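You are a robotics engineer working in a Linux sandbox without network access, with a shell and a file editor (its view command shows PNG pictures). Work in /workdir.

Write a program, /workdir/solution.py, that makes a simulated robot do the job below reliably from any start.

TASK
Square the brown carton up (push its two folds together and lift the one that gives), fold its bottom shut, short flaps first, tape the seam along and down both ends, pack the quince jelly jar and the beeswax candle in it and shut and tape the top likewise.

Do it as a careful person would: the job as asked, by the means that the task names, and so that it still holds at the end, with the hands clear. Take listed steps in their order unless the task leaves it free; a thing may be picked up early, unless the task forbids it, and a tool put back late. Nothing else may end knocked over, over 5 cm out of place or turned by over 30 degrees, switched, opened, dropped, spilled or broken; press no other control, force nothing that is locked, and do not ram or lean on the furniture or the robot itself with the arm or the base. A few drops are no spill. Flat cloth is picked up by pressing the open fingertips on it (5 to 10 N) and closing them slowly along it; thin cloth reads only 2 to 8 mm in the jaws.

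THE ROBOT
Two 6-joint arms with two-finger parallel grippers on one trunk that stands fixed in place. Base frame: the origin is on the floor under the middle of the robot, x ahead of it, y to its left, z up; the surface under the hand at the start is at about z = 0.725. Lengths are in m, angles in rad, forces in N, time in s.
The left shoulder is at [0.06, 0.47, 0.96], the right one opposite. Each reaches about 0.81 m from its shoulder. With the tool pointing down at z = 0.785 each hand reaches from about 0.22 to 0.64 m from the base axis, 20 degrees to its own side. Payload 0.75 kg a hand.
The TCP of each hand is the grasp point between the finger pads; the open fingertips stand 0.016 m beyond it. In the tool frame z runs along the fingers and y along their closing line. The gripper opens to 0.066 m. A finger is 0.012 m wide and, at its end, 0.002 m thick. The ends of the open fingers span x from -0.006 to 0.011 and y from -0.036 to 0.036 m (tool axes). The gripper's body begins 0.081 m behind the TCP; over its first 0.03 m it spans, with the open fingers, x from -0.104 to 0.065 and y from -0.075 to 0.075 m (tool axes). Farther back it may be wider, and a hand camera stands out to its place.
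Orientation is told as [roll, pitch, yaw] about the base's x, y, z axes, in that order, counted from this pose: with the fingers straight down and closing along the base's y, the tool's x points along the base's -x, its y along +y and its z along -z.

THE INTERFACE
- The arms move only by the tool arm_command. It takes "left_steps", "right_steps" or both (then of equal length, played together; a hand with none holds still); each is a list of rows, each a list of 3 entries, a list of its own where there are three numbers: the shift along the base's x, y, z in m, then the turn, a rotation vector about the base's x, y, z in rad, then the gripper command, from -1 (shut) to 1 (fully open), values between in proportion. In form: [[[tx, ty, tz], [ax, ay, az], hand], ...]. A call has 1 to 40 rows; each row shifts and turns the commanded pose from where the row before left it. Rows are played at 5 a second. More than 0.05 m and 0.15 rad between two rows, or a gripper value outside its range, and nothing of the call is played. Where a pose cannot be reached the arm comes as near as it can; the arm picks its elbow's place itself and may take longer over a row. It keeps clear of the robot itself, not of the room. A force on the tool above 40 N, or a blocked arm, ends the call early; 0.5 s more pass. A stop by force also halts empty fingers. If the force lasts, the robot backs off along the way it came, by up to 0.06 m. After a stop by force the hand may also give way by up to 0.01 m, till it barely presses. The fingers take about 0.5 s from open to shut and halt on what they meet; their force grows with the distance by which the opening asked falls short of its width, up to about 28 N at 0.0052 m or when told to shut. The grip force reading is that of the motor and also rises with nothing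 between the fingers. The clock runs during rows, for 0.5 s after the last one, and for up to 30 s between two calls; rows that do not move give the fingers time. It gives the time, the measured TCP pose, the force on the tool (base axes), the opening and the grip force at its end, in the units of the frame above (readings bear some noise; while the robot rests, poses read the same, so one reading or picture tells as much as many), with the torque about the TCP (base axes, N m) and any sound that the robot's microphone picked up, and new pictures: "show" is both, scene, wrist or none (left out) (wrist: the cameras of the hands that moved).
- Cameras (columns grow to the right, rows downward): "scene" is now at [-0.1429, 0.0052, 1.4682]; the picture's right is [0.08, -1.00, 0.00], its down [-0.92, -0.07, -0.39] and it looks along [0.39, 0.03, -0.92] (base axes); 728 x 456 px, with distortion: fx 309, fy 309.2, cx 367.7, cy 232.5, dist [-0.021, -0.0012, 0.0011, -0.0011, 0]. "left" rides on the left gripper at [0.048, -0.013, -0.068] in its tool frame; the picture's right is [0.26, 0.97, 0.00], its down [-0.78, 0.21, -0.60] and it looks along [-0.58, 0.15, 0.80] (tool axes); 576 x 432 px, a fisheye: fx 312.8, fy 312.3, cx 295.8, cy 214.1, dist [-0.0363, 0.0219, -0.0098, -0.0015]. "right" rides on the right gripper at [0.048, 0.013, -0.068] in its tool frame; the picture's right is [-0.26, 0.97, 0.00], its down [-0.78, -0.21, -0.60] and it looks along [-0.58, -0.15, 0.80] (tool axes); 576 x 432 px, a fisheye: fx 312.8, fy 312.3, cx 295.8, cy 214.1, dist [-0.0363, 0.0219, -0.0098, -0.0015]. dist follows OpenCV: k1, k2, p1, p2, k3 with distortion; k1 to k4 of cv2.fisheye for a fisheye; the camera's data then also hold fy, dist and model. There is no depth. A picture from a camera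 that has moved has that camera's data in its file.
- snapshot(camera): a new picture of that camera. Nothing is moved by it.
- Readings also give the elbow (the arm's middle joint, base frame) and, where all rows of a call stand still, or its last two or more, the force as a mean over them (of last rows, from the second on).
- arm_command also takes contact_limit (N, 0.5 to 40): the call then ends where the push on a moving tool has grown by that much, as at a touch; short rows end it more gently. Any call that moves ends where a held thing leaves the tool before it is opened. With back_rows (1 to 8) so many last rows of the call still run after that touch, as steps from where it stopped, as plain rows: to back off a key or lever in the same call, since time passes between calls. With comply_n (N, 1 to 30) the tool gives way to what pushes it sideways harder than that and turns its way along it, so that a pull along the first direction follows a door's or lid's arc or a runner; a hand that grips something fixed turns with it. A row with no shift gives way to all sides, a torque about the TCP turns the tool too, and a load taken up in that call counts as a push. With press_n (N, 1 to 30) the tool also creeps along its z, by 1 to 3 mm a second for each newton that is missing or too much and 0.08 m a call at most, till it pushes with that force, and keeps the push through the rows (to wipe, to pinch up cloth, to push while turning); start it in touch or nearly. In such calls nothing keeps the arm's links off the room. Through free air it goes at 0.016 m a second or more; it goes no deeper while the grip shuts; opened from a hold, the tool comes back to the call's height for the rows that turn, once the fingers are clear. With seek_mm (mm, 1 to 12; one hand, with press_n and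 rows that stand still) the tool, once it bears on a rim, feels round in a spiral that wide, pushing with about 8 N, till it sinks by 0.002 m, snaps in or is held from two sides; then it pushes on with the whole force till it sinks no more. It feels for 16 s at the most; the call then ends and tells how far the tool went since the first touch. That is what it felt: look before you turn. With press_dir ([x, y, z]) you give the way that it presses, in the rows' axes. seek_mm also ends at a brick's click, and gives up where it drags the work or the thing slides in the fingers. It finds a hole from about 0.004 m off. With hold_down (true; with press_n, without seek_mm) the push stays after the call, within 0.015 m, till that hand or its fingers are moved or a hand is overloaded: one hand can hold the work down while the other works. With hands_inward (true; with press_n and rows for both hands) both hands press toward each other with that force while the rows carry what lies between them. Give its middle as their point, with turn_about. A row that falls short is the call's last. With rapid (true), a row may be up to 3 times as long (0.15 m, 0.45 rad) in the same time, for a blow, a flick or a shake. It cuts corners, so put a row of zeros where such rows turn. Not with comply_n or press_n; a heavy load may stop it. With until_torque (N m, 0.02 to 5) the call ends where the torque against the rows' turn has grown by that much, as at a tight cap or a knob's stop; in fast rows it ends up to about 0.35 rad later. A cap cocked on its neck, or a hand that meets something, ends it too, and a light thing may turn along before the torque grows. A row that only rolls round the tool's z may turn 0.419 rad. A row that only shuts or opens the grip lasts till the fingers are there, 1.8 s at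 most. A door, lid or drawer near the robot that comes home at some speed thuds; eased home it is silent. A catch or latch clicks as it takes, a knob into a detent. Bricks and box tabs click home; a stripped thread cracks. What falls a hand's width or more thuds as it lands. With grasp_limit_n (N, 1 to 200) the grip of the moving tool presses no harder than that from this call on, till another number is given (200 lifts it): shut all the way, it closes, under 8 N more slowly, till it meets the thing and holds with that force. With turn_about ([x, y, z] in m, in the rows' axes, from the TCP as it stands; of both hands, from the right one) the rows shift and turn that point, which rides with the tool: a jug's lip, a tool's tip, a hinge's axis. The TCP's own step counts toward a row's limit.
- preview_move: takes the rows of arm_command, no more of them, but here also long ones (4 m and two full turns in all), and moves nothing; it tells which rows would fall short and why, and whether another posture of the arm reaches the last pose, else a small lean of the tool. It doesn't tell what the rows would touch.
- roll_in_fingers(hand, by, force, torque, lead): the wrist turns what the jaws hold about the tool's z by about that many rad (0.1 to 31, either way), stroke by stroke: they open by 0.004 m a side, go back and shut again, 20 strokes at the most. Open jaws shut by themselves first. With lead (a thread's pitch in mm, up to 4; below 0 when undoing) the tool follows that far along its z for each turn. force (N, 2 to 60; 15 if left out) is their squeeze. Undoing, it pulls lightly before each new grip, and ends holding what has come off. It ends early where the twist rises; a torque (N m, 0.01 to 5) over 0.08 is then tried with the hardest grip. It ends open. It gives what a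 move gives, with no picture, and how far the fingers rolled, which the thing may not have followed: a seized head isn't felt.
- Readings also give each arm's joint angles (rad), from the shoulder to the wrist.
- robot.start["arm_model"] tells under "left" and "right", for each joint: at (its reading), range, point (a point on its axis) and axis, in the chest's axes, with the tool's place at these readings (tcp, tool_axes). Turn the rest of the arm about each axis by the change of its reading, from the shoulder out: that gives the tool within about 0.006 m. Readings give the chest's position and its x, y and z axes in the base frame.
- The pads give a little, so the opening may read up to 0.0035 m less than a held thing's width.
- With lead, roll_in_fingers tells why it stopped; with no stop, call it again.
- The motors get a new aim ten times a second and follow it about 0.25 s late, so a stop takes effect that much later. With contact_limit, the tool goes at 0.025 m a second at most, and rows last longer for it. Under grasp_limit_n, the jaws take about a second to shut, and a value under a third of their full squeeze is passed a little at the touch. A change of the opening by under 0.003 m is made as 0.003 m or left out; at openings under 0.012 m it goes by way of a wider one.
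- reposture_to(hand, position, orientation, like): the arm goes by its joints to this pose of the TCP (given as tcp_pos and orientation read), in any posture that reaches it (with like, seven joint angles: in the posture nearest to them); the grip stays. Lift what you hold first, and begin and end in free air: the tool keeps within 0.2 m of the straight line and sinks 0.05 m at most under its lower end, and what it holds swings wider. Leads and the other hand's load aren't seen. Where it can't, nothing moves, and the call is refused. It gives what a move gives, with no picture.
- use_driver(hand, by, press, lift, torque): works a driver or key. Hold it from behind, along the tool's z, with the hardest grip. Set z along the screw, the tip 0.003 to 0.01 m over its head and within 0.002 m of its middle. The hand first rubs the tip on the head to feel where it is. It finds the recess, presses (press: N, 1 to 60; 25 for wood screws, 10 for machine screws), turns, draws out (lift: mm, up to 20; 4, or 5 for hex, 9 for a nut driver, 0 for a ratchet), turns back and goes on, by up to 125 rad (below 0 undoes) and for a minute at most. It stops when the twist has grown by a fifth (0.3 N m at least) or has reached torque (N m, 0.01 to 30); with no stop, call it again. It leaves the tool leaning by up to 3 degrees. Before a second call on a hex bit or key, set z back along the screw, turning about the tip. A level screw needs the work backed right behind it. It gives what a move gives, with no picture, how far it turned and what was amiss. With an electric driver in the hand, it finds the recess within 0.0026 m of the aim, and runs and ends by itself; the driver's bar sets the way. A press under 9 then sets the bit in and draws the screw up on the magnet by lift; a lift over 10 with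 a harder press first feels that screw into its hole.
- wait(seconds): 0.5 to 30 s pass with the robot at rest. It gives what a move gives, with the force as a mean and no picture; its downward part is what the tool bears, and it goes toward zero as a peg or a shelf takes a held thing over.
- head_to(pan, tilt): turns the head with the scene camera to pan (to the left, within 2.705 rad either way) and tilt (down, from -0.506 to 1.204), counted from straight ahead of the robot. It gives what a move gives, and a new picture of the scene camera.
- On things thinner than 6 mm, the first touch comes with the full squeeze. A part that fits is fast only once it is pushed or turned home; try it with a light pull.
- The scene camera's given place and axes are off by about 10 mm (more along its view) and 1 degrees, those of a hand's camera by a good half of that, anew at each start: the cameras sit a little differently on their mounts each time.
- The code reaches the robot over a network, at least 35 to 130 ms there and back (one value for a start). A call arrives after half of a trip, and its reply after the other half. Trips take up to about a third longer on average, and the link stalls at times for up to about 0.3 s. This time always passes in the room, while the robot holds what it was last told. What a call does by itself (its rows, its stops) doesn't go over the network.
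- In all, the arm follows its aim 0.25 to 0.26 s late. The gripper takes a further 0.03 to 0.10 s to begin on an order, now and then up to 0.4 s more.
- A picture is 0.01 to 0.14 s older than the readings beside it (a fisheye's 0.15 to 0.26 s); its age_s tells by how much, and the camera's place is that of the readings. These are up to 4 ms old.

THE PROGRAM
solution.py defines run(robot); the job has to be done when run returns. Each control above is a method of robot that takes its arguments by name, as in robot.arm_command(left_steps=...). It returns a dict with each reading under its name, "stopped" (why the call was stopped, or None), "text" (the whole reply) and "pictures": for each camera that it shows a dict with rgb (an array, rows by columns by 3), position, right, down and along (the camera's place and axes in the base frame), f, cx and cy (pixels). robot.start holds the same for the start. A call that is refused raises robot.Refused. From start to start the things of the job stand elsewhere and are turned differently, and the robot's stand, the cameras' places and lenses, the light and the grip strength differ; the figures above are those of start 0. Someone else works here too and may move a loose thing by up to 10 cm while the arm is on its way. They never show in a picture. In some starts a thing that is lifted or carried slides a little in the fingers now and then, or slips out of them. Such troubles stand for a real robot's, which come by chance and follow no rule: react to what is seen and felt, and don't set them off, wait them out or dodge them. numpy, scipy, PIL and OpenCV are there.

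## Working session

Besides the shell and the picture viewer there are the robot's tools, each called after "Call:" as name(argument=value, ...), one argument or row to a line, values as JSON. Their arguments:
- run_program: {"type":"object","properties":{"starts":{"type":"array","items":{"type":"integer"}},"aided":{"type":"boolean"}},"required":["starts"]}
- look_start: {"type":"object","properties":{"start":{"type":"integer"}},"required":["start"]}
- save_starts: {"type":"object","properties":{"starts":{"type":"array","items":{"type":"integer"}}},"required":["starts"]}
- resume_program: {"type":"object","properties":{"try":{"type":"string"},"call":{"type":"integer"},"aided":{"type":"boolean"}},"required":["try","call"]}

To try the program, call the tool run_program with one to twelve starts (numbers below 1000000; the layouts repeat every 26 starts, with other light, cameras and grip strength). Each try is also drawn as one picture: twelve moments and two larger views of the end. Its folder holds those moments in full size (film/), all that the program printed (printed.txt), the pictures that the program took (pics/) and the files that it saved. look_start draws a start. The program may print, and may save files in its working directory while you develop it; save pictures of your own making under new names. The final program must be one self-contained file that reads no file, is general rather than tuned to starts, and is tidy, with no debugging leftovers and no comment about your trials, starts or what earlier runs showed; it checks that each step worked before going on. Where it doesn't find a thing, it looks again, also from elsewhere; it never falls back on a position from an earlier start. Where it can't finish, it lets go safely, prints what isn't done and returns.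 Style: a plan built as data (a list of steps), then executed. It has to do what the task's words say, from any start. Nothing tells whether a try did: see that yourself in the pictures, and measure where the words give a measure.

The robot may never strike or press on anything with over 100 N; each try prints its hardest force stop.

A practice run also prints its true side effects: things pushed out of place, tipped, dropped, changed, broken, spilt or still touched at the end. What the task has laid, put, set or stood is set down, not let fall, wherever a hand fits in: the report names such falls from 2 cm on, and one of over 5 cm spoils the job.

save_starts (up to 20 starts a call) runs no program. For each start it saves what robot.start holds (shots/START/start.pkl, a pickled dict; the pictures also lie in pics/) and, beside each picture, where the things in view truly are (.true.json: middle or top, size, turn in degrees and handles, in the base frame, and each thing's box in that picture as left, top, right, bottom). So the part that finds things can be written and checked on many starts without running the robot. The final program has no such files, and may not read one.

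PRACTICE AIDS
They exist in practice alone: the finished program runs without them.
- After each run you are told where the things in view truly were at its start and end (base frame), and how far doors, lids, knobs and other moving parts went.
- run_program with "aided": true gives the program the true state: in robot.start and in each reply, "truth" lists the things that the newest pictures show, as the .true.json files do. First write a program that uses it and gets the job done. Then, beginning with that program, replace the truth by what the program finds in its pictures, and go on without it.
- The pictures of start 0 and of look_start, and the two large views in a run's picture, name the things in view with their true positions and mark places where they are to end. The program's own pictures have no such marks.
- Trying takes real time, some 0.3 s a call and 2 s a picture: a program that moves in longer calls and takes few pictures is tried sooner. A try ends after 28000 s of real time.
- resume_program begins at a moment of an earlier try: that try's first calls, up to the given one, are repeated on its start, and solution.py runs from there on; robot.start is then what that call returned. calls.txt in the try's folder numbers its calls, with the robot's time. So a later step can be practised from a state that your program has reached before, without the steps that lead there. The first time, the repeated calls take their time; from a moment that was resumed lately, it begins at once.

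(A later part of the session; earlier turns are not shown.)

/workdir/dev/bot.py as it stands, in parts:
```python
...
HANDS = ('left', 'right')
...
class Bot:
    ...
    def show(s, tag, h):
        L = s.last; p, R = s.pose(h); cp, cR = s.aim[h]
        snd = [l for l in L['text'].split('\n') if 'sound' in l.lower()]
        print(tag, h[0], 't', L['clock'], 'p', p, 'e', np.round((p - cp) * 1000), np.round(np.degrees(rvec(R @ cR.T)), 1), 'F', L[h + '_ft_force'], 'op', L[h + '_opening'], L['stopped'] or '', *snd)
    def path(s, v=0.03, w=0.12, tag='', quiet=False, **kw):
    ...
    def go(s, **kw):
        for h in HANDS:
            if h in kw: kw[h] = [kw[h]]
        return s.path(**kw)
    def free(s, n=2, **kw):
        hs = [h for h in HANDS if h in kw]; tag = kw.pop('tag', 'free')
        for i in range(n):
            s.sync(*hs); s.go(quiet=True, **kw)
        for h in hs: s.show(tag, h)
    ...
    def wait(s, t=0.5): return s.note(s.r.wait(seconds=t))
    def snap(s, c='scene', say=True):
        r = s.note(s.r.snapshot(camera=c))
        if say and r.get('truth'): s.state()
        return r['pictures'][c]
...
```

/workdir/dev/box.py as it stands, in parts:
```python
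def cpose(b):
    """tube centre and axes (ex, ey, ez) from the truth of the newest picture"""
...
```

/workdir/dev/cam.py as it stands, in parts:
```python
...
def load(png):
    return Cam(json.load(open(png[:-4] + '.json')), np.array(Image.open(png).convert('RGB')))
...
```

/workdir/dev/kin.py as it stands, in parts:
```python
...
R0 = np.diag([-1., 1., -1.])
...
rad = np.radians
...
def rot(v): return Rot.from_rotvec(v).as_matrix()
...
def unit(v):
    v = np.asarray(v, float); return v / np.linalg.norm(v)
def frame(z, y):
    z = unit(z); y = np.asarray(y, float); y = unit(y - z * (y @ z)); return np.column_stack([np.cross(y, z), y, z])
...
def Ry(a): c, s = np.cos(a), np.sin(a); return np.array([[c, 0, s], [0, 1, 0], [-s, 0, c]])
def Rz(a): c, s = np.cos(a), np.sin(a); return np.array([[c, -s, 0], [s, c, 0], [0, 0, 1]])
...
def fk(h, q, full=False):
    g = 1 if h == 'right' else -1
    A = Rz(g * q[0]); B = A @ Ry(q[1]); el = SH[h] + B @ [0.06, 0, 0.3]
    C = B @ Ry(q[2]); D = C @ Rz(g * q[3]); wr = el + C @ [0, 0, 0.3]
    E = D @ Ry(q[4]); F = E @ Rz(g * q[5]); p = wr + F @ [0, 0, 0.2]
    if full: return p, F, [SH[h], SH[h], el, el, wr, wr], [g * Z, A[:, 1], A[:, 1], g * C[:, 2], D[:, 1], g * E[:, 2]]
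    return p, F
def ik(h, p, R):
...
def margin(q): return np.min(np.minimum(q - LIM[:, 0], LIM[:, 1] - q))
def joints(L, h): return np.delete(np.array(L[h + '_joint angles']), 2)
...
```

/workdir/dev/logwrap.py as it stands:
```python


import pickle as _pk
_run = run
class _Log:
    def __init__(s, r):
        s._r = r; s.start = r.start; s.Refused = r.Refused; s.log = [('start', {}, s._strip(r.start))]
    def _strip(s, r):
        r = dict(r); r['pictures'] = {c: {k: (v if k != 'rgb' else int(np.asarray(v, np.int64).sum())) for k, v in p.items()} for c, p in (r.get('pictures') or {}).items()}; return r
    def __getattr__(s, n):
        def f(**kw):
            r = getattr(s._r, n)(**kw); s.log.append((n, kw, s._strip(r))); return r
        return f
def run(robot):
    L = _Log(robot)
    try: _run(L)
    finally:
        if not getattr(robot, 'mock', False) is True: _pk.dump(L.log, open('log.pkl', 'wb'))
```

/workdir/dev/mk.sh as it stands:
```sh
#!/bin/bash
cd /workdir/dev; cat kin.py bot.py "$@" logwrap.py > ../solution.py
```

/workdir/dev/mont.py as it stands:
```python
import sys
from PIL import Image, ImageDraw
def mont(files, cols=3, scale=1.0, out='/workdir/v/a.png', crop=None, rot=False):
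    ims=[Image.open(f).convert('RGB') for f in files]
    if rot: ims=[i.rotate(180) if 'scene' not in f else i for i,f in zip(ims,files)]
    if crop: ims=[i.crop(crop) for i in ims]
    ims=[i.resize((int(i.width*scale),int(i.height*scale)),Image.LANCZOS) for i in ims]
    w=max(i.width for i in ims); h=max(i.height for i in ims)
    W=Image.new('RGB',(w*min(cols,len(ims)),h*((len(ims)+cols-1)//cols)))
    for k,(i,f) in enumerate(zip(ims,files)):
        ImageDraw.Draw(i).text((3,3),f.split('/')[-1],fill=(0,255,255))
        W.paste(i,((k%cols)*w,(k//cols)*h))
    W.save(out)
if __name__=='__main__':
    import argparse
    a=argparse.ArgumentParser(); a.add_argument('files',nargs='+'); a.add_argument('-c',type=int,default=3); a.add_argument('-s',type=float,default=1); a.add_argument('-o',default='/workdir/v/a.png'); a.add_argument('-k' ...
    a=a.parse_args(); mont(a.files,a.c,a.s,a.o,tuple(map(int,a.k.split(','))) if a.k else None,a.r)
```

Call:
resume_program(
  try="runs/024_start1",
  call=50,
  aided=true,
)

```text
start 1: the program ran to its end; ended at 128 s after 20 calls; force stops 1, the hardest at 43 N; side effects: none; picture: runs/028_start1/film.png
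truly, at the start (base frame, m): brown carton middle [0.388, 0.061, 0.727], turned -83.0 degrees; quince jelly jar middle [0.427, 0.333, 0.763], turned -81.0 degrees; brown carton inside top [0.344, 0.055, 0.793], turned -83.0 degrees; beeswax candle middle [0.338, 0.319, 0.76], turned 9.0 degrees; brown carton back bottom flap middle [0.322, -0.079, 0.735], turned to 0.0 degrees (shut 90.0, open 0.0); brown carton back wall middle [0.405, -0.068, 0.735], turned to 178.0 degrees (shut 90.0, open 0.0); brown carton front bottom flap middle [0.305, 0.05, 0.727], turned to 0.0 degrees (shut 90.0, open 0.0); brown carton left bottom flap middle [0.304, 0.085, 0.733], turned to 0.0 degrees (shut 90.0, open 0.0); brown carton back top flap middle [0.488, -0.057, 0.735], turned to 0.0 degrees (shut 90.0, open 0.0); brown carton left wall middle [0.384, 0.096, 0.733], turned to 2.0 degrees (shut 90.0, open 0.0); brown carton front top flap middle [0.471, 0.072, 0.727], turned to 0.0 degrees (shut 90.0, open 0.0); brown carton left top flap middle [0.463, 0.106, 0.733], turned to 0.0 degrees (shut 90.0, open 0.0); gift tray middle [0.383, 0.326, 0.732], turned -81.0 degrees; green tape gun middle [0.35, -0.374, 0.754], turned 2.0 degrees; carton leaflet middle [0.774, -0.034, 0.858], turned -77.0 degrees
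truly, at the end (base frame, m): brown carton middle [0.38, 0.011, 0.727], turned -85.0 degrees; quince jelly jar middle [0.427, 0.333, 0.763], turned -81.0 degrees; brown carton inside top [0.335, 0.007, 0.793], turned -85.0 degrees; beeswax candle middle [0.338, 0.319, 0.76], turned 9.0 degrees; brown carton left top flap middle [0.453, 0.094, 0.789], turned to -0.1 degrees (shut 90.0, open 0.0); brown carton left wall middle [0.373, 0.087, 0.789], turned to 66.6 degrees (shut 90.0, open 0.0); brown carton right wall middle [0.391, -0.116, 0.788], turned to 66.6 degrees (shut 90.0, open 0.0); brown carton back wall middle [0.384, -0.04, 0.85], turned to 113.4 degrees (shut 90.0, open 0.0); brown carton right top flap middle [0.47, -0.109, 0.788], turned to 0.2 degrees (shut 90.0, open 0.0); brown carton back top flap middle [0.468, -0.033, 0.85], turned to 0.1 degrees (shut 90.0, open 0.0); brown carton right bottom flap middle [0.311, -0.123, 0.787], turned to -0.0 degrees (shut 90.0, open 0.0); brown carton back bottom flap middle [0.301, -0.047, 0.85], turned to 0.1 degrees (shut 90.0, open 0.0); brown carton left bottom flap middle [0.294, 0.08, 0.789], turned to -0.1 degrees (shut 90.0, open 0.0); green tape gun middle [0.35, -0.374, 0.754], turned 2.0 degrees; brown carton front top flap middle [0.463, 0.018, 0.727], turned to 0.8 degrees (shut 90.0, open 0.0); gift tray middle [0.383, 0.326, 0.732], turned -81.0 degrees
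truly, parts that move: brown carton back bottom flap turns from 90 (shut) to 0 (open) degrees: 0 at the start, 0 to 0.1 on the way, 0.1 at the end; brown carton back wall turns from 90 (shut) to 0 (open) degrees: 178 at the start, 97.8 to 178 on the way, 113.4 at the end; brown carton front bottom flap turns from 90 (shut) to 0 (open) degrees: 0 at the start, 0 to 0.2 on the way, 0.2 at the end; brown carton left bottom flap turns from 90 (shut) to 0 (open) degrees: 0 at the start, -0.1 to 0 on the way, -0.1 at the end; brown carton back top flap turns from 90 (shut) to 0 (open) degrees: 0 at the start, 0 to 0.1 on the way, 0.1 at the end; brown carton left wall turns from 90 (shut) to 0 (open) degrees: 2 at the start, 2 to 82.2 on the way, 66.6 at the end; brown carton front top flap turns from 90 (shut) to 0 (open) degrees: 0 at the start, 0 to 0.8 on the way, 0.8 at the end; brown carton left top flap turns from 90 (shut) to 0 (open) degrees: 0 at the start, -0.1 to 0 on the way, -0.1 at the end
, -0.5, 0.9] op 0.0 
   q [ 36.   3. 121. -96. -36.  72.] [ 36.   3. 122. -95. -36.  72.]
post r t 106.0 p [ 0.414 -0.222  0.983] e [-3.  0. -5.] [-0.5  0.7  0.2] F [-2.5, -0.2, 0.7] op 0.0 
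   q [  12.   15.  105. -117.  -75.   64.] [  11.   15.  104. -117.  -76.   64.]
free l t 110.2 p [0.352 0.083 0.798] e [-0. -1. -0.] [-0.  -0.1  0.1] F [-1.3, 1.2, 2.4] op 0.0656 
free r t 110.2 p [ 0.406 -0.198  0.797] e [-0.  1. -1.] [ 0.2 -0.  -0.1] F [-0.4, 0.2, 1.6] op 0.066 
squeeze l t 112.4 p [0.352 0.055 0.802] e [ 5.  5. -3.] [-0.2  0.3  1.3] F [-2.6, 5.4, 2.1] op 0.0656 
squeeze r t 112.4 p [ 0.398 -0.17   0.798] e [ 11. -10.  -1.] [ 0.4  0.3 -2.2] F [-0.7, -4.8, 1.5] op 0.066 
   TRUE wall 82 b[-0 0 0 0] t[-0 0 ? 0] ton [0.388, -0.054, 0.73] y-76.0 t2
lift l t 114.7 p [0.35  0.048 0.886] e [  4.  -3. -10.] [ 0.1 -0.1  0.2] F [1.5, -1.0, -2.2] op 0.0656 
lift r t 114.7 p [ 0.395 -0.163  0.883] e [ 8. -3. -9.] [-0.1  0.4 -0.9] F [1.6, 0.2, -3.7] op 0.066 
   TRUE wall 70 b[-0 0 0 0] t[-0 0 ? 0] ton [0.397, -0.038, 0.749] y-70.0 t13
turn l t 121.5 p [0.381 0.082 0.891] e [-1. -4. -2.] [0.7 0.2 1.4] F [-2.6, 0.2, 1.3] op 0.0656 
turn r t 121.5 p [ 0.39  -0.128  0.895] e [ 6. -2.  2.] [-0.1 -1.4 -0.9] F [0.5, -1.9, 4.3] op 0.0656 
   TRUE wall 77 b[-0 0 0 0] t[-0 ? ? 0] ton [0.383, -0.016, 0.727] y-81.0 t0
[ 0.385 -0.031  0.792] [[ 0.16   0.987 -0.   ]
 [-0.987  0.16   0.   ]
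 [ 0.     0.     1.   ]] 1.340412865531645
down l t 123.5 p [0.385 0.09  0.847] e [ 2.  4. -0.] [1.7 1.4 2.1] F [1.6, -0.4, -1.5] op 0.0656 stopped in row 6 (right hand): the force on the tool passed its limit at 43 N (the readings are from after the stop); the commanded pose is now the measured one
down r t 123.5 p [ 0.404 -0.13   0.895] e [20. -3. 49.] [ 4.1 -4.1 -1.8] F [-1.1, -3.1, 5.1] op 0.0652 stopped in row 6 (right hand): the force on the tool passed its limit at 43 N (the readings are from after the stop); the commanded pose is now the measured one
   TRUE wall 75 b[-0 0 0 0] t[-0 ? ? 0] ton [0.388, -0.015, 0.728] y-80.0 t2
[ 0.393 -0.031  0.792] [[ 0.171  0.985  0.03 ]
 [-0.985  0.171  0.005]
 [ 0.    -0.03   1.   ]] 1.3089969389957472
off l t 126.0 p [0.393 0.13  0.849] e [-2. -4.  1.] [-0.2  0.3 -0.2] F [3.0, -0.3, -2.8] op 0.0656 
off r t 126.0 p [ 0.399 -0.173  0.853] e [4. 1. 5.] [-0.  -1.1 -0.2] F [0.2, -0.4, 2.3] op 0.066 
   TRUE wall 45 b[-0 0 0 0] t[-0 ? ? 0] ton [0.376, 0.008, 0.739] y-83.0 t7
   TRUE wall 67 b[-0 0 0 0] t[-0 ? ? 0] ton [0.38, 0.011, 0.727] y-85.0 t0
```

```bash
cd /workdir; ls runs/028_start1/pics; python dev/mont.py $(ls runs/028_start1/pics/*scene.png | tail -7 | head -6) -c 3 -s 2 -k 240,130,500,330
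```

```text
066_scene.json
066_scene.png
067_scene.json
067_scene.png
079_scene.json
079_scene.png
081_scene.json
081_scene.png
084_scene.json
084_scene.png
086_scene.json
086_scene.png
088_scene.json
088_scene.png
090_scene.json
090_scene.png
```

View /workdir/v/a.png

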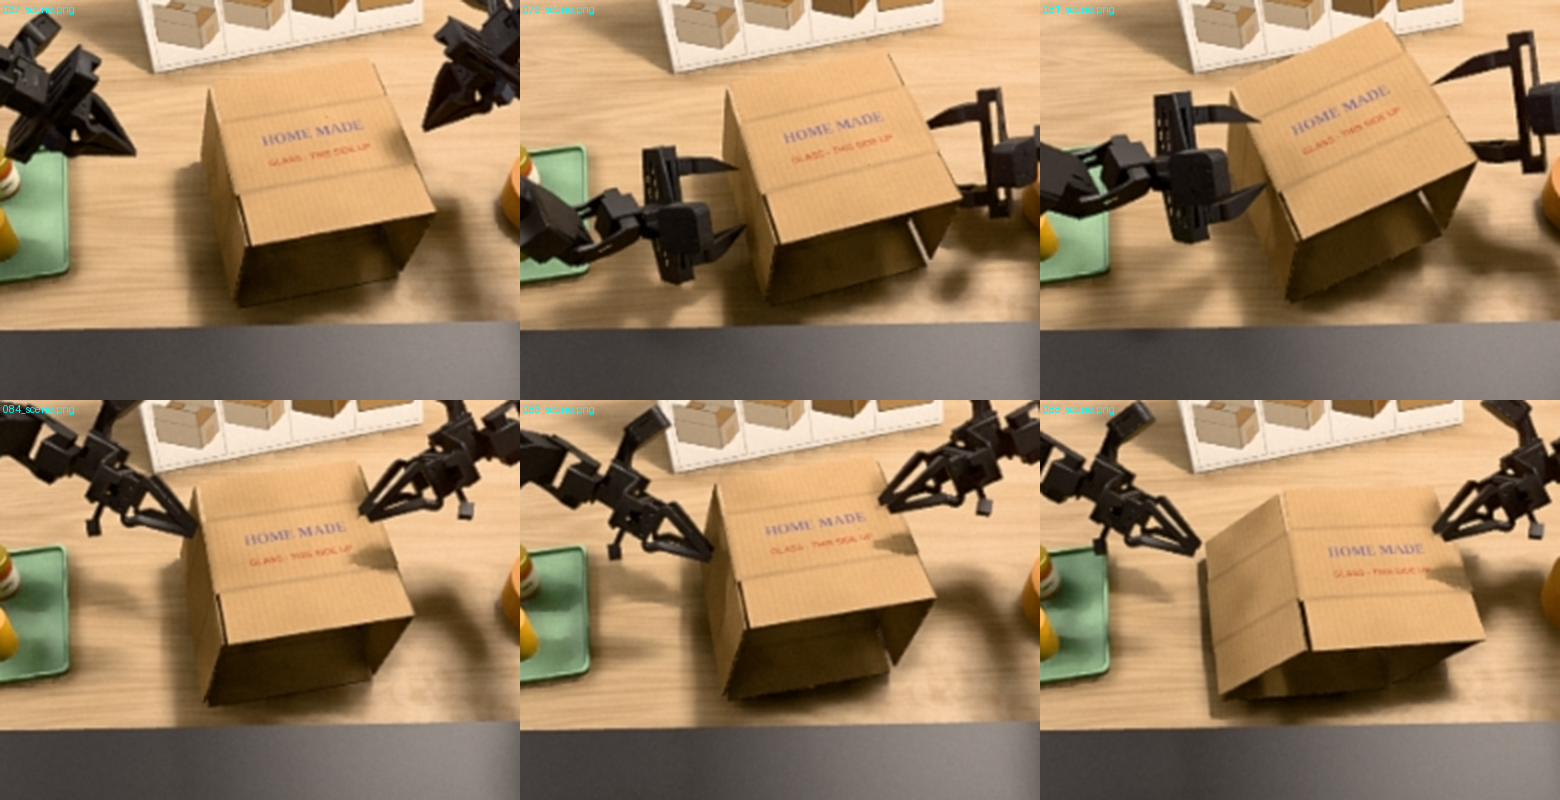

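```bash
cd /workdir/dev; cat >> box.py <<'E'
def pinchpose(h, c, C, th, turn, back=0., depth=.088, low=.01, t=rad(42)):
    """hand on a short flap at the -C[:,1] end of the tube; turn: about ex, carrying the far end down"""
    ex, ey, ez = C.T; g = -1 if h == 'left' else 1
    z = ey * np.sin(t) - ez * np.cos(t); R = frame(z, -ex)
    p = (g * .1018 - low / np.tan(th)) * ex - depth * ey - low * ez - back * z
    A = rot(-ex * turn)
    return c + A @ p, A @ R
def standup(b, goal, gyaw, flip=1):
    b.snap(); c, C, th = cpose(b)
    if flip < 0: C = np.column_stack([-C[:, 0] if C[1, 0] > 0 else C[:, 0], -C[:, 1], Z])
    print(c, C[:, 0])
    b.go(**{h: (*pinchpose(h, c + .05 * Z, C, th, 0, .07), 1) for h in HANDS}, quiet=True)
    b.free(**{h: pinchpose(h, c, C, th, 0, .05) for h in HANDS})
    b.free(**{h: pinchpose(h, c, C, th, 0) for h in HANDS}, v=.015)
    b.go(**{h: (*b.aim[h], -1) for h in HANDS}, quiet=True); b.wait(1); [b.show('pinch', h) for h in HANDS]; b.snap()
    yaw = np.arctan2(C[1, 0], C[0, 0]); hi = .725 + .155
    b.go(**{h: pinchpose(h, c + .04 * Z, C, th, 0) for h in HANDS}, v=.012, tag='lift'); b.snap()
    def at(h, k):
        m = np.r_[c[:2] + (goal[:2] - c[:2]) * k, c[2] + .04 + (hi - c[2] - .04) * min(1, 2 * k)]
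        return pinchpose(h, m, Rz((gyaw - yaw) * k) @ C, th + (np.pi / 2 - th) * k, k * np.pi / 2)
    b.path(**{h: [at(h, k) for k in np.linspace(.1, 1, 10)] for h in HANDS}, v=.012, w=.06, tag='turn'); b.snap(); print(*cpose(b))
    C1 = Rz(gyaw - yaw) @ C
    b.go(**{h: pinchpose(h, goal - .003 * Z, C1, np.pi / 2, np.pi / 2) for h in HANDS}, v=.008, tag='down'); b.snap(); print(*cpose(b))
    b.go(**{h: (*b.aim[h], 0.3) for h in HANDS}, quiet=True); b.wait(.5); b.snap()
    b.go(**{h: pinchpose(h, goal + .03 * Z, C1, np.pi / 2, np.pi / 2, .06) for h in HANDS}, quiet=True); b.snap()
E
cat > e22.py <<'E'
def run(robot):
    b = Bot(robot); b.snap(); c, C, th = cpose(b); ex, ey, ez = C.T
    S = {'left': -1, 'right': 1}
    b.go(**{h: (b.aim[h][0] + .08 * Z, b.aim[h][1]) for h in HANDS}, quiet=True)
    b.go(**{h: (c + S[h] * .09 * ex - .145 * ey + .16 * Z, R0) for h in HANDS}, quiet=True)
    b.free(**{h: (c + S[h] * .09 * ex - .145 * ey + .065 * Z, R0) for h in HANDS})
    b.free(n=1, **{h: (np.array([.43 - .127, c[1] - S[h] * .088, c[2] + .065]), R0) for h in HANDS}, v=.01)
    b.go(**{h: (b.aim[h][0] + [-.03, 0, .02], b.aim[h][1]) for h in HANDS}, quiet=True)
    standup(b, np.array([.39, -.02, .725 + .117]), rad(-90))
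E
./mk.sh box.py e22.py; python mock.py ../runs/024_start1 50 | grep -E '!!!|Error|Trace| q '
```

```text
!!!!!! left ('reach', array([0.38 , 0.082, 0.968]))
!!!!!! right ('limit/jump', array([ 37.,  53.,  35.,  32., 127.,  48.]), array([ 37.,  58.,  26.,  36., 132.,  53.]))
!!!!!! left ('reach', array([0.38 , 0.082, 0.927]))
!!!!!! right ('limit/jump', array([ 37.,  57.,  32.,  34., 128.,  49.]), array([ 37.,  57.,  33.,  34., 127.,  48.]))
!!!!!! left ('reach', array([0.38 , 0.082, 0.927]))
!!!!!! left ('reach', array([0.425, 0.082, 1.   ]))
!!!!!! right ('reach', array([ 0.425, -0.122,  1.   ]))
```

Call:
resume_program(
  try="runs/024_start1",
  call=50,
  aided=true,
)

```text
start 1: the program ran to its end; ended at 126 s after 27 calls; force stops 0; side effects: none; picture: runs/029_start1/film.png
truly, at the start (base frame, m): brown carton middle [0.388, 0.061, 0.727], turned -83.0 degrees; quince jelly jar middle [0.427, 0.333, 0.763], turned -81.0 degrees; brown carton inside top [0.344, 0.055, 0.793], turned -83.0 degrees; beeswax candle middle [0.338, 0.319, 0.76], turned 9.0 degrees; brown carton back bottom flap middle [0.322, -0.079, 0.735], turned to 0.0 degrees (shut 90.0, open 0.0); brown carton back wall middle [0.405, -0.068, 0.735], turned to 178.0 degrees (shut 90.0, open 0.0); brown carton front bottom flap middle [0.305, 0.05, 0.727], turned to 0.0 degrees (shut 90.0, open 0.0); brown carton left bottom flap middle [0.304, 0.085, 0.733], turned to 0.0 degrees (shut 90.0, open 0.0); brown carton back top flap middle [0.488, -0.057, 0.735], turned to 0.0 degrees (shut 90.0, open 0.0); brown carton left wall middle [0.384, 0.096, 0.733], turned to 2.0 degrees (shut 90.0, open 0.0); brown carton front top flap middle [0.471, 0.072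, 0.727], turned to 0.0 degrees (shut 90.0, open 0.0); brown carton left top flap middle [0.463, 0.106, 0.733], turned to 0.0 degrees (shut 90.0, open 0.0); gift tray middle [0.383, 0.326, 0.732], turned -81.0 degrees; green tape gun middle [0.35, -0.374, 0.754], turned 2.0 degrees; carton leaflet middle [0.774, -0.034, 0.858], turned -77.0 degrees
truly, at the end (base frame, m): brown carton middle [0.331, -0.02, 0.841], turned -86.0 degrees; quince jelly jar middle [0.427, 0.333, 0.763], turned -81.0 degrees; brown carton inside top [0.397, -0.014, 0.886], turned -86.0 degrees; beeswax candle middle [0.338, 0.319, 0.76], turned 9.0 degrees; brown carton right bottom flap middle [0.405, -0.117, 0.921], turned to 1.3 degrees (shut 90.0, open 0.0); brown carton left bottom flap middle [0.39, 0.086, 0.921], turned to -1.2 degrees (shut 90.0, open 0.0); brown carton front bottom flap middle [0.332, -0.019, 0.925], turned to 1.3 degrees (shut 90.0, open 0.0); brown carton right wall middle [0.406, -0.118, 0.841], turned to 88.0 degrees (shut 90.0, open 0.0); brown carton left wall middle [0.39, 0.085, 0.841], turned to 88.0 degrees (shut 90.0, open 0.0); brown carton back bottom flap middle [0.464, -0.013, 0.925], turned to 0.6 degrees (shut 90.0, open 0.0); brown carton back wall middle [0.464, -0.013, 0.841], turned to 92.0 degrees (shut 90.0, open 0.0); brown carton right top flap middle [0.406, -0.118, 0.762], turned to -0.0 degrees (shut 90.0, open 0.0); brown carton left top flap middle [0.39, 0.085, 0.762], turned to -0.1 degrees (shut 90.0, open 0.0); brown carton front top flap middle [0.332, -0.019, 0.758], turned to 1.2 degrees (shut 90.0, open 0.0); brown carton back top flap middle [0.464, -0.013, 0.758], turned to 0.2 degrees (shut 90.0, open 0.0); green tape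 gun middle [0.35, -0.374, 0.754], turned 2.0 degrees
truly, parts that move: brown carton back bottom flap turns from 90 (shut) to 0 (open) degrees: 0 at the start, 0 to 0.7 on the way, 0.6 at the end; brown carton back wall turns from 90 (shut) to 0 (open) degrees: 178 at the start, 90.9 to 178 on the way, 92 at the end; brown carton front bottom flap turns from 90 (shut) to 0 (open) degrees: 0 at the start, 0 to 1.8 on the way, 1.3 at the end; brown carton left bottom flap turns from 90 (shut) to 0 (open) degrees: 0 at the start, -4 to 1.2 on the way, -1.2 at the end; brown carton back top flap turns from 90 (shut) to 0 (open) degrees: 0 at the start, 0 to 0.2 on the way, 0.2 at the end; brown carton left wall turns from 90 (shut) to 0 (open) degrees: 2 at the start, 2 to 89.1 on the way, 88 at the end; brown carton front top flap turns from 90 (shut) to 0 (open) degrees: 0 at the start, 0 to 1.4 on the way, 1.2 at the end; brown carton left top flap turns from 90 (shut) to 0 (open) degrees: 0 at the start, -0.1 to 0 on the way, -0.1 at the end
066 
free l t 110.5 p [0.302 0.043 0.78 ] e [ 1.  2. -2.] [0.2 0.1 0.2] F [-0.8, 2.6, 1.3] op 0.0656 
free r t 110.5 p [ 0.344 -0.157  0.782] e [-0.  0. -1.] [0.  0.3 0.1] F [-0.3, -0.9, 0.5] op 0.066 
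pinch l t 113.2 p [0.3   0.04  0.781] e [-1. -2. -2.] [ 0.3 -0.2 -0.9] F [0.8, -2.3, -1.0] op 0.0024 
pinch r t 113.2 p [ 0.34  -0.148  0.784] e [-4.  9.  1.] [ 0.3 -0.2  1.9] F [-1.0, 3.6, 2.9] op 0.0028 
   TRUE wall 88 b[-4 -0 2 1] t[-0 0 ? 0] ton [0.436, -0.028, 0.729] y-75.0 t2
lift l t 114.8 p [0.299 0.038 0.811] e [ -2.  -3. -11.] [ 0.6  0.2 -1.3] F [1.4, -4.4, -2.3] op 0.0024 
lift r t 114.8 p [ 0.338 -0.147  0.816] e [-6. 10. -7.] [-0.4  0.2  2. ] F [-1.1, 5.4, -2.4] op 0.0028 
   TRUE wall 89 b[-4 -0 1 1] t[-0 ? ? 0] ton [0.433, -0.03, 0.757] y-75.0 t1
   !!! left hand out of reach, approached as far as the arm can: row 28 (row 28: joint 5 at its end (1 is at the shoulder); short by 0.006 m and 0.052 rad)
turn l t 121.1 p [0.374 0.066 0.957] e [ -6. -16. -11.] [ -1.6 -11.3   4.6] F [-1.9, 1.4, -1.8] op 0.0024 reach
turn r t 121.1 p [ 0.378 -0.12   0.963] e [-2.  1. -5.] [-0.6 -6.8 -0.3] F [-4.5, -4.1, -1.2] op 0.0024 reach
   TRUE wall 88 b[-1 2 1 1] t[-0 0 1 0] ton [0.328, -0.028, 0.854] y-87.0 t82
[ 0.394 -0.027  0.863] [[ 0.05   0.13   0.99 ]
 [-0.999  0.016  0.048]
 [-0.01  -0.991  0.131]] 1.5428710587629875
   !!! left hand out of reach, approached as far as the arm can: row 2 (row 2: joint 5 at its end (1 is at the shoulder); short by 0.006 m and 0.052 rad)
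down l t 122.3 p [0.373 0.069 0.951] e [ -7. -12.  24.] [-1.7 -9.5  4.1] F [-3.2, 1.8, -3.3] op 0.0024 reach
down r t 122.3 p [ 0.38  -0.118  0.949] e [-1.  4. 22.] [ 0.4 -4.3 -0.5] F [-5.1, -3.2, -0.8] op 0.0024 reach
   TRUE wall 88 b[-3 3 1 1] t[-0 ? 1 0] ton [0.324, -0.022, 0.846] y-87.0 t84
[ 0.39  -0.021  0.852] [[ 0.06   0.091  0.994]
 [-0.997  0.055  0.055]
 [-0.05  -0.994  0.094]] 1.53588974175501
   !!! left hand out of reach, approached as far as the arm can: row 1 (row 1: the arm is stretched; short by 0.0 m and 0.087 rad)
   TRUE wall 88 b[-1 1 1 1] t[-0 0 1 0] ton [0.331, -0.02, 0.841] y-86.0 t90
   !!! left hand out of reach, approached as far as the arm can: row 1 (row 1: joint 5 at its end (1 is at the shoulder); short by 0.014 m and 0.035 rad)
   !!! right hand out of reach, approached as far as the arm can: row 1 (row 1: joint 5 at its end (1 is at the shoulder); short by 0.019 m and 0.017 rad)
   TRUE wall 88 b[-1 1 1 1] t[-0 0 1 0] ton [0.331, -0.02, 0.841] y-86.0 t90
```

```bash
cd /workdir/dev; cat >> box.py <<'E'
def stand(b):
    """rim centre (long hinge level), length axis (to the right), width axis (away)"""
    b.snap(); c, C, th = cpose(b); ex = unit(C[:, 0] * [1, 1, 0])
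    if ex[1] > 0: ex = -ex
    return c + .0507 * Z, ex, np.cross(Z, ex)
def tip(p, R): return p - R @ [0, 0, .016], R
E
cat > e23.py <<'E'
def run(robot):
    b = Bot(robot); S = {'left': -1, 'right': 1}
    b.path(**{h: [(b.aim[h][0] + [0, 0, .03], Ry(-.5) @ b.aim[h][1]), (b.aim[h][0] + [0, 0, .08], R0)] for h in HANDS}, quiet=True)
    m, ex, ey = stand(b); t = rad(30)
    R = {h: frame(-S[h] * ex * np.sin(t) - Z * np.cos(t), -ex) for h in HANDS}
    def arc(h, a, r=.05): a = rad(a); return tip(m - .004 * Z + S[h] * (.1 - r * np.sin(a) + .004 * np.cos(a)) * ex + (r * np.cos(a) + .004 * np.sin(a)) * Z, R[h])
    b.go(**{h: (*arc(h, -15, .11), -1) for h in HANDS}, quiet=True)
    b.free(**{h: arc(h, -20) for h in HANDS}); b.snap()
    a0 = -20
    for a in (30, 60, 90):
        b.path(**{h: [arc(h, x) for x in np.linspace(a0, a, 4)[1:]] for h in HANDS}, v=.008, tag=str(a)); b.snap(); a0 = a
    b.free(n=1, **{h: arc(h, 90) for h in HANDS}); b.snap()
    b.go(**{h: (b.aim[h][0] + .08 * Z + S[h] * .02 * ex, R[h]) for h in HANDS}, v=.01, quiet=True); b.snap(); b.wait(5); b.snap()
    b.free(n=1, **{h: arc(h, 10, .08) for h in HANDS})
    b.path(**{h: [arc(h, x) for x in np.linspace(30, 125, 8)] for h in HANDS}, v=.008, tag='over'); b.snap()
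    b.go(**{h: (b.aim[h][0] + .1 * Z + S[h] * .02 * ex, R[h]) for h in HANDS}, v=.01, quiet=True); b.snap()
E
./mk.sh box.py e23.py; python mock.py ../runs/029_start1 27 | grep -E '!!!|Error|Trace| q '; tail -1 ../runs/029_start1/calls.txt
```

```text
77 126.4 s snapshot
```

Call:
resume_program(
  try="runs/029_start1",
  call=77,
  aided=true,
)

```text
start 1: the program ran to its end; ended at 156 s after 23 calls; force stops 0; side effects: none; picture: runs/030_start1/film.png
truly, at the start (base frame, m): brown carton middle [0.388, 0.061, 0.727], turned -83.0 degrees; quince jelly jar middle [0.427, 0.333, 0.763], turned -81.0 degrees; brown carton inside top [0.344, 0.055, 0.793], turned -83.0 degrees; beeswax candle middle [0.338, 0.319, 0.76], turned 9.0 degrees; brown carton back bottom flap middle [0.322, -0.079, 0.735], turned to 0.0 degrees (shut 90.0, open 0.0); brown carton back wall middle [0.405, -0.068, 0.735], turned to 178.0 degrees (shut 90.0, open 0.0); brown carton front bottom flap middle [0.305, 0.05, 0.727], turned to 0.0 degrees (shut 90.0, open 0.0); brown carton left bottom flap middle [0.304, 0.085, 0.733], turned to 0.0 degrees (shut 90.0, open 0.0); brown carton back top flap middle [0.488, -0.057, 0.735], turned to 0.0 degrees (shut 90.0, open 0.0); brown carton left wall middle [0.384, 0.096, 0.733], turned to 2.0 degrees (shut 90.0, open 0.0); brown carton front top flap middle [0.471, 0.072, 0.727], turned to 0.0 degrees (shut 90.0, open 0.0); brown carton left top flap middle [0.463, 0.106, 0.733], turned to 0.0 degrees (shut 90.0, open 0.0); gift tray middle [0.383, 0.326, 0.732], turned -81.0 degrees; green tape gun middle [0.35, -0.374, 0.754], turned 2.0 degrees; carton leaflet middle [0.774, -0.034, 0.858], turned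 -77.0 degrees
truly, at the end (base frame, m): brown carton middle [0.325, -0.022, 0.841], turned -86.0 degrees; quince jelly jar middle [0.427, 0.333, 0.763], turned -81.0 degrees; brown carton inside top [0.391, -0.017, 0.886], turned -86.0 degrees; beeswax candle middle [0.338, 0.319, 0.76], turned 9.0 degrees; brown carton left bottom flap middle [0.385, 0.058, 0.909], turned to 51.8 degrees (shut 90.0, open 0.0); brown carton right bottom flap middle [0.397, -0.095, 0.91], turned to 48.4 degrees (shut 90.0, open 0.0); brown carton back bottom flap middle [0.458, -0.013, 0.925], turned to 0.5 degrees (shut 90.0, open 0.0); brown carton front bottom flap middle [0.325, -0.022, 0.925], turned to 1.3 degrees (shut 90.0, open 0.0); brown carton left wall middle [0.384, 0.084, 0.841], turned to 89.2 degrees (shut 90.0, open 0.0); brown carton right wall middle [0.399, -0.119, 0.841], turned to 89.2 degrees (shut 90.0, open 0.0); brown carton back wall middle [0.458, -0.013, 0.841], turned to 90.8 degrees (shut 90.0, open 0.0); brown carton left top flap middle [0.384, 0.084, 0.762], turned to -0.1 degrees (shut 90.0, open 0.0); brown carton right top flap middle [0.399, -0.119, 0.762], turned to -0.0 degrees (shut 90.0, open 0.0); brown carton back top flap middle [0.458, -0.013, 0.758], turned to 0.5 degrees (shut 90.0, open 0.0); brown carton front top flap middle [0.325, -0.022, 0.758], turned to 1.4 degrees (shut 90.0, open 0.0); green tape gun middle [0.35, -0.374, 0.754], turned 2.0 degrees
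truly, parts that move: brown carton back bottom flap turns from 90 (shut) to 0 (open) degrees: 0 at the start, 0 to 0.7 on the way, 0.5 at the end; brown carton back wall turns from 90 (shut) to 0 (open) degrees: 178 at the start, 90.6 to 178 on the way, 90.8 at the end; brown carton front bottom flap turns from 90 (shut) to 0 (open) degrees: 0 at the start, 0 to 1.8 on the way, 1.3 at the end; brown carton left bottom flap turns from 90 (shut) to 0 (open) degrees: 0 at the start, -4 to 96.8 on the way, 51.8 at the end; brown carton back top flap turns from 90 (shut) to 0 (open) degrees: 0 at the start, -0.3 to 3.9 on the way, 0.5 at the end; brown carton left wall turns from 90 (shut) to 0 (open) degrees: 2 at the start, 2 to 89.4 on the way, 89.2 at the end; brown carton front top flap turns from 90 (shut) to 0 (open) degrees: 0 at the start, 0 to 4.1 on the way, 1.4 at the end; brown carton left top flap turns from 90 (shut) to 0 (open) degrees: 0 at the start, -0.1 to 0 on the way, -0.1 at the end
   TRUE wall 88 b[-1 1 1 1] t[-0 0 1 0] ton [0.331, -0.02, 0.841] y-86.0 t90
free l t 132.3 p [0.386 0.111 0.946] e [-1. -0. -1.] [-0.4 -0.1  0.2] F [-0.5, 0.4, 0.4] op 0.0 
free r t 132.3 p [ 0.406 -0.145  0.946] e [-1. -0. -1.] [0.2 0.  0.1] F [0.3, -0.1, -0.1] op 0.0 
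   TRUE wall 88 b[-1 1 1 1] t[-0 0 1 0] ton [0.331, -0.02, 0.841] y-86.0 t90
30 l t 134.2 p [0.395 0.079 0.942] e [ 5. 10. -5.] [0.5 0.3 1.4] F [-3.8, 7.7, 2.5] op 0.0 
30 r t 134.2 p [ 0.408 -0.114  0.943] e [  4. -11.  -4.] [-0.4  0.3 -1. ] F [-3.0, -5.9, 1.7] op 0.0 
   TRUE wall 89 b[16 16 1 1] t[-0 0 1 4] ton [0.336, -0.022, 0.841] y-85.0 t90
60 l t 136.1 p [0.397 0.058 0.927] e [ 5.  9. -3.] [0.3 0.3 1.2] F [-2.4, 5.2, 4.1] op 0.0 
60 r t 136.1 p [ 0.407 -0.091  0.929] e [ 5. -8. -1.] [-0.2 -0.1 -0.7] F [-1.9, -4.1, 3.9] op 0.0 
   TRUE wall 89 b[55 51 1 1] t[-0 ? 1 4] ton [0.336, -0.022, 0.841] y-85.0 t90
90 l t 138.0 p [0.398 0.047 0.905] e [ 5.  7. -0.] [0.1 0.  1.2] F [-1.4, 3.8, 4.8] op 0.0 
90 r t 138.0 p [ 0.407 -0.08   0.907] e [ 5. -5.  2.] [ 0.1 -0.4 -0.7] F [0.3, -2.9, 5.0] op 0.0 
   TRUE wall 89 b[92 83 1 1] t[-0 ? 1 4] ton [0.336, -0.022, 0.841] y-85.0 t90
free l t 138.9 p [0.393 0.042 0.904] e [-0.  1. -2.] [-0.1 -0.   0.1] F [-0.7, 3.5, 3.2] op 0.0 
free r t 138.9 p [ 0.403 -0.076  0.903] e [ 1. -1. -2.] [ 0.1  0.3 -0.3] F [-0.8, -3.1, 3.2] op 0.0 
   TRUE wall 89 b[94 89 1 1] t[-0 0 4 1] ton [0.333, -0.022, 0.841] y-85.0 t90
   TRUE wall 89 b[48 45 1 1] t[-0 ? 2 1] ton [0.325, -0.022, 0.841] y-85.0 t90
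   TRUE wall 89 b[48 45 1 1] t[-0 ? 2 1] ton [0.325, -0.022, 0.841] y-85.0 t90
free l t 148.2 p [0.394 0.078 0.987] e [ 5. -3.  6.] [-0.3 -0.5  0. ] F [2.1, -3.0, 0.1] op 0.0 
free r t 148.2 p [ 0.409 -0.114  0.986] e [4. 0. 5.] [ 0.5 -0.5 -0.3] F [3.4, 2.0, -0.5] op 0.0 
over l t 152.6 p [0.394 0.042 0.901] e [ 1. -5. 25.] [-1.9 -1.9 -0. ] F [1.9, -3.6, 4.2] op 0.0 
over r t 152.6 p [ 0.402 -0.076  0.9  ] e [-0.  6. 24.] [ 2.1 -1.8  0.3] F [1.0, 1.3, 3.5] op 0.0 
   TRUE wall 89 b[97 92 1 1] t[-0 0 3 -0] ton [0.325, -0.022, 0.841] y-86.0 t90
   TRUE wall 89 b[52 48 1 1] t[-0 ? 1 1] ton [0.325, -0.022, 0.841] y-86.0 t90
```

```bash
cd /workdir; python - <<'E'
import pickle
L=pickle.load(open('runs/030_start1/log.pkl','rb'))
print(L[20][0], L[20][2]['text'])
E
ls runs/030_start1/pics | grep png; python dev/mont.py $(ls runs/030_start1/pics/*scene.png | tail -9 | sed -n '1p;3p;5p;6p;8p;9p') -c 3 -s 2 -k 240,110,500,310
```

```text
arm_command clock: 152.6
left_tcp_pos: [0.3935, 0.0423, 0.9007]
left_orientation: [-0.56, -0.031, 0.08]
left_ft_force: [1.9, -3.6, 4.2]
left_ft_torque: [-0.03, 0.04, -0.02]
left_opening: 0.0
left_grasp_force: 23.1
left_joint angles: [0.789, 0.454, 0.0, 1.578, 0.515, 0.714, 0.534]
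left_elbow: [0.19, 0.3389, 1.2029]
right_tcp_pos: [0.402, -0.0759, 0.9001]
right_orientation: [0.557, -0.035, 0.084]
right_ft_force: [1.0, 1.3, 3.5]
right_ft_torque: [0.06, 0.06, 0.04]
right_opening: 0.0
right_grasp_force: 25.5
right_joint angles: [0.696, 0.443, 0.0, 1.599, 0.599, 0.827, 0.25]
right_elbow: [0.1999, -0.353, 1.2058]
left joints allow a turn about the tool's z of: [3.491, -2.443]
right joints allow a turn about the tool's z of: [2.793, -3.316]
chest position: [-0.0, -0.0, 0.9598]
chest axes: [[1.0, 0.0, 0.0], [0.0, 1.0, 0.0], [0.0, 0.0, 1.0]]
head pan, tilt: [0.002, 0.948]
098_scene.png
100_scene.png
104_scene.png
106_scene.png
108_scene.png
110_scene.png
112_scene.png
114_scene.png
116_scene.png
119_scene.png
121_scene.png
```

View /workdir/v/a.png

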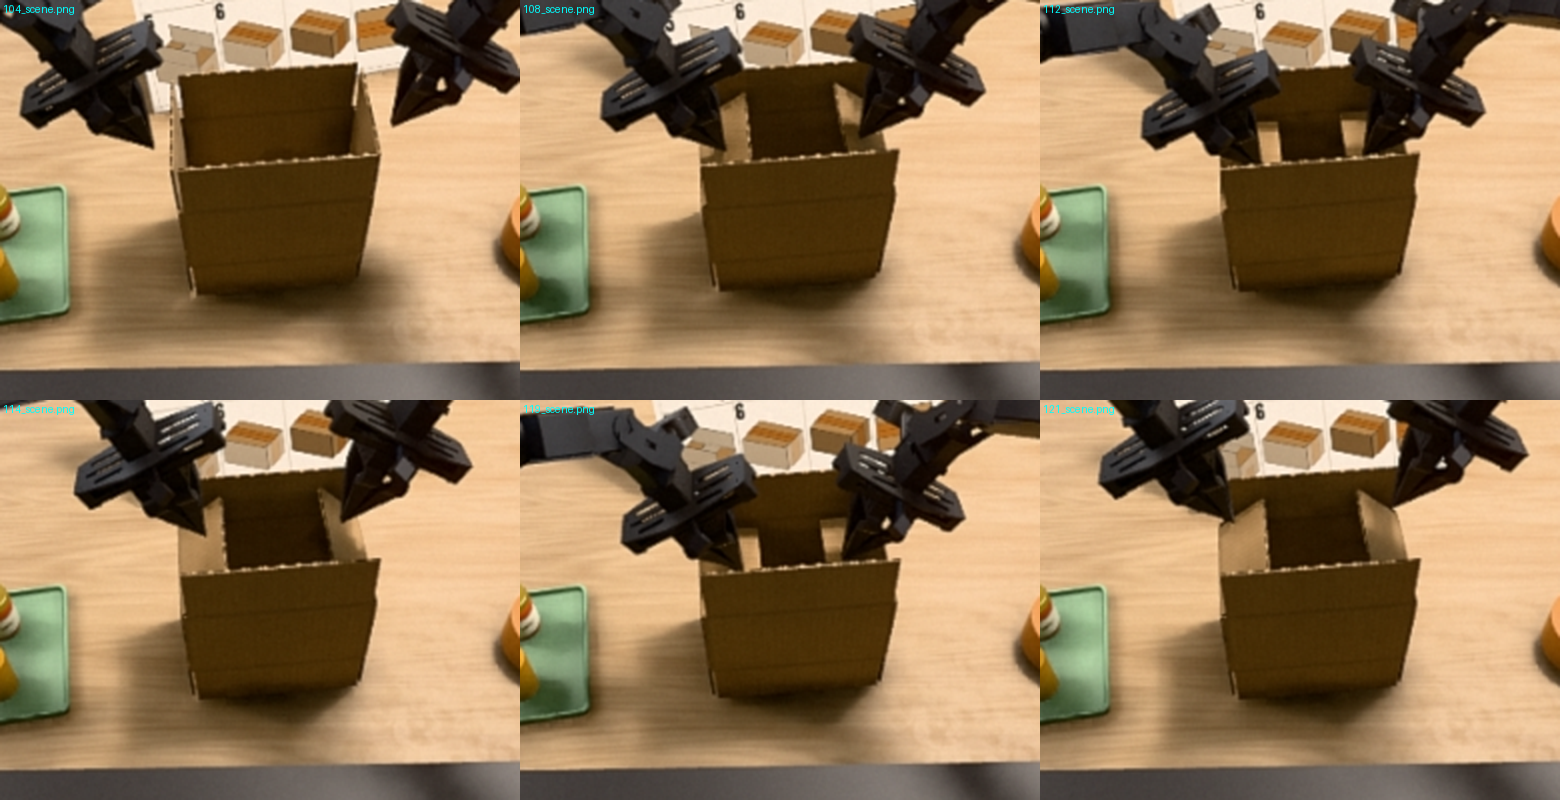

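```bash
cd /workdir/dev; cat > e24.py <<'E'
def run(robot):
    b = Bot(robot); rng = np.random.default_rng(1)
    S = {'left': 1, 'right': -1}; q = {h: joints(b.last, h) for h in HANDS}
    for i in range(70):
        big = i % 5 == 0; way = {}
        for h in HANDS:
            while True:
                if big:
                    p = np.array([rng.uniform(.3, .5), S[h] * rng.uniform(.15, .35), rng.uniform(.92, 1.05)])
                    qs = ik(h, p, rot(rng.normal(0, .3, 3)) @ R0)
                    if not qs: continue
                    q1 = qs[0]
                else: q1 = q[h] + rng.normal(0, 1, 6) * rng.choice([.01, .03, .08])
                p, R = fk(h, q1)
                if margin(q1) > .15 and q1[4] > .4 and p[2] > .9 and p[0] > .28 and p[0] < .55 and S[h] * p[1] > .14 and q1[2] > .5: break
            way[h] = q[h], q1; q[h] = q1
        n = max(int(np.abs(c - a).max() / .05) + 2 for a, c in way.values())
        b.path(**{h: [fk(h, a + (c - a) * k / n) for k in range(1, n + 1)] for h, (a, c) in way.items()}, v=.045, w=.14, quiet=True)
        if i % 7 == 3: b.wait(1)
E
./mk.sh e24.py; python mock.py ../shots/0 | grep -E '!!!|Error|Trace| q '
```

```text
(no output)
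```

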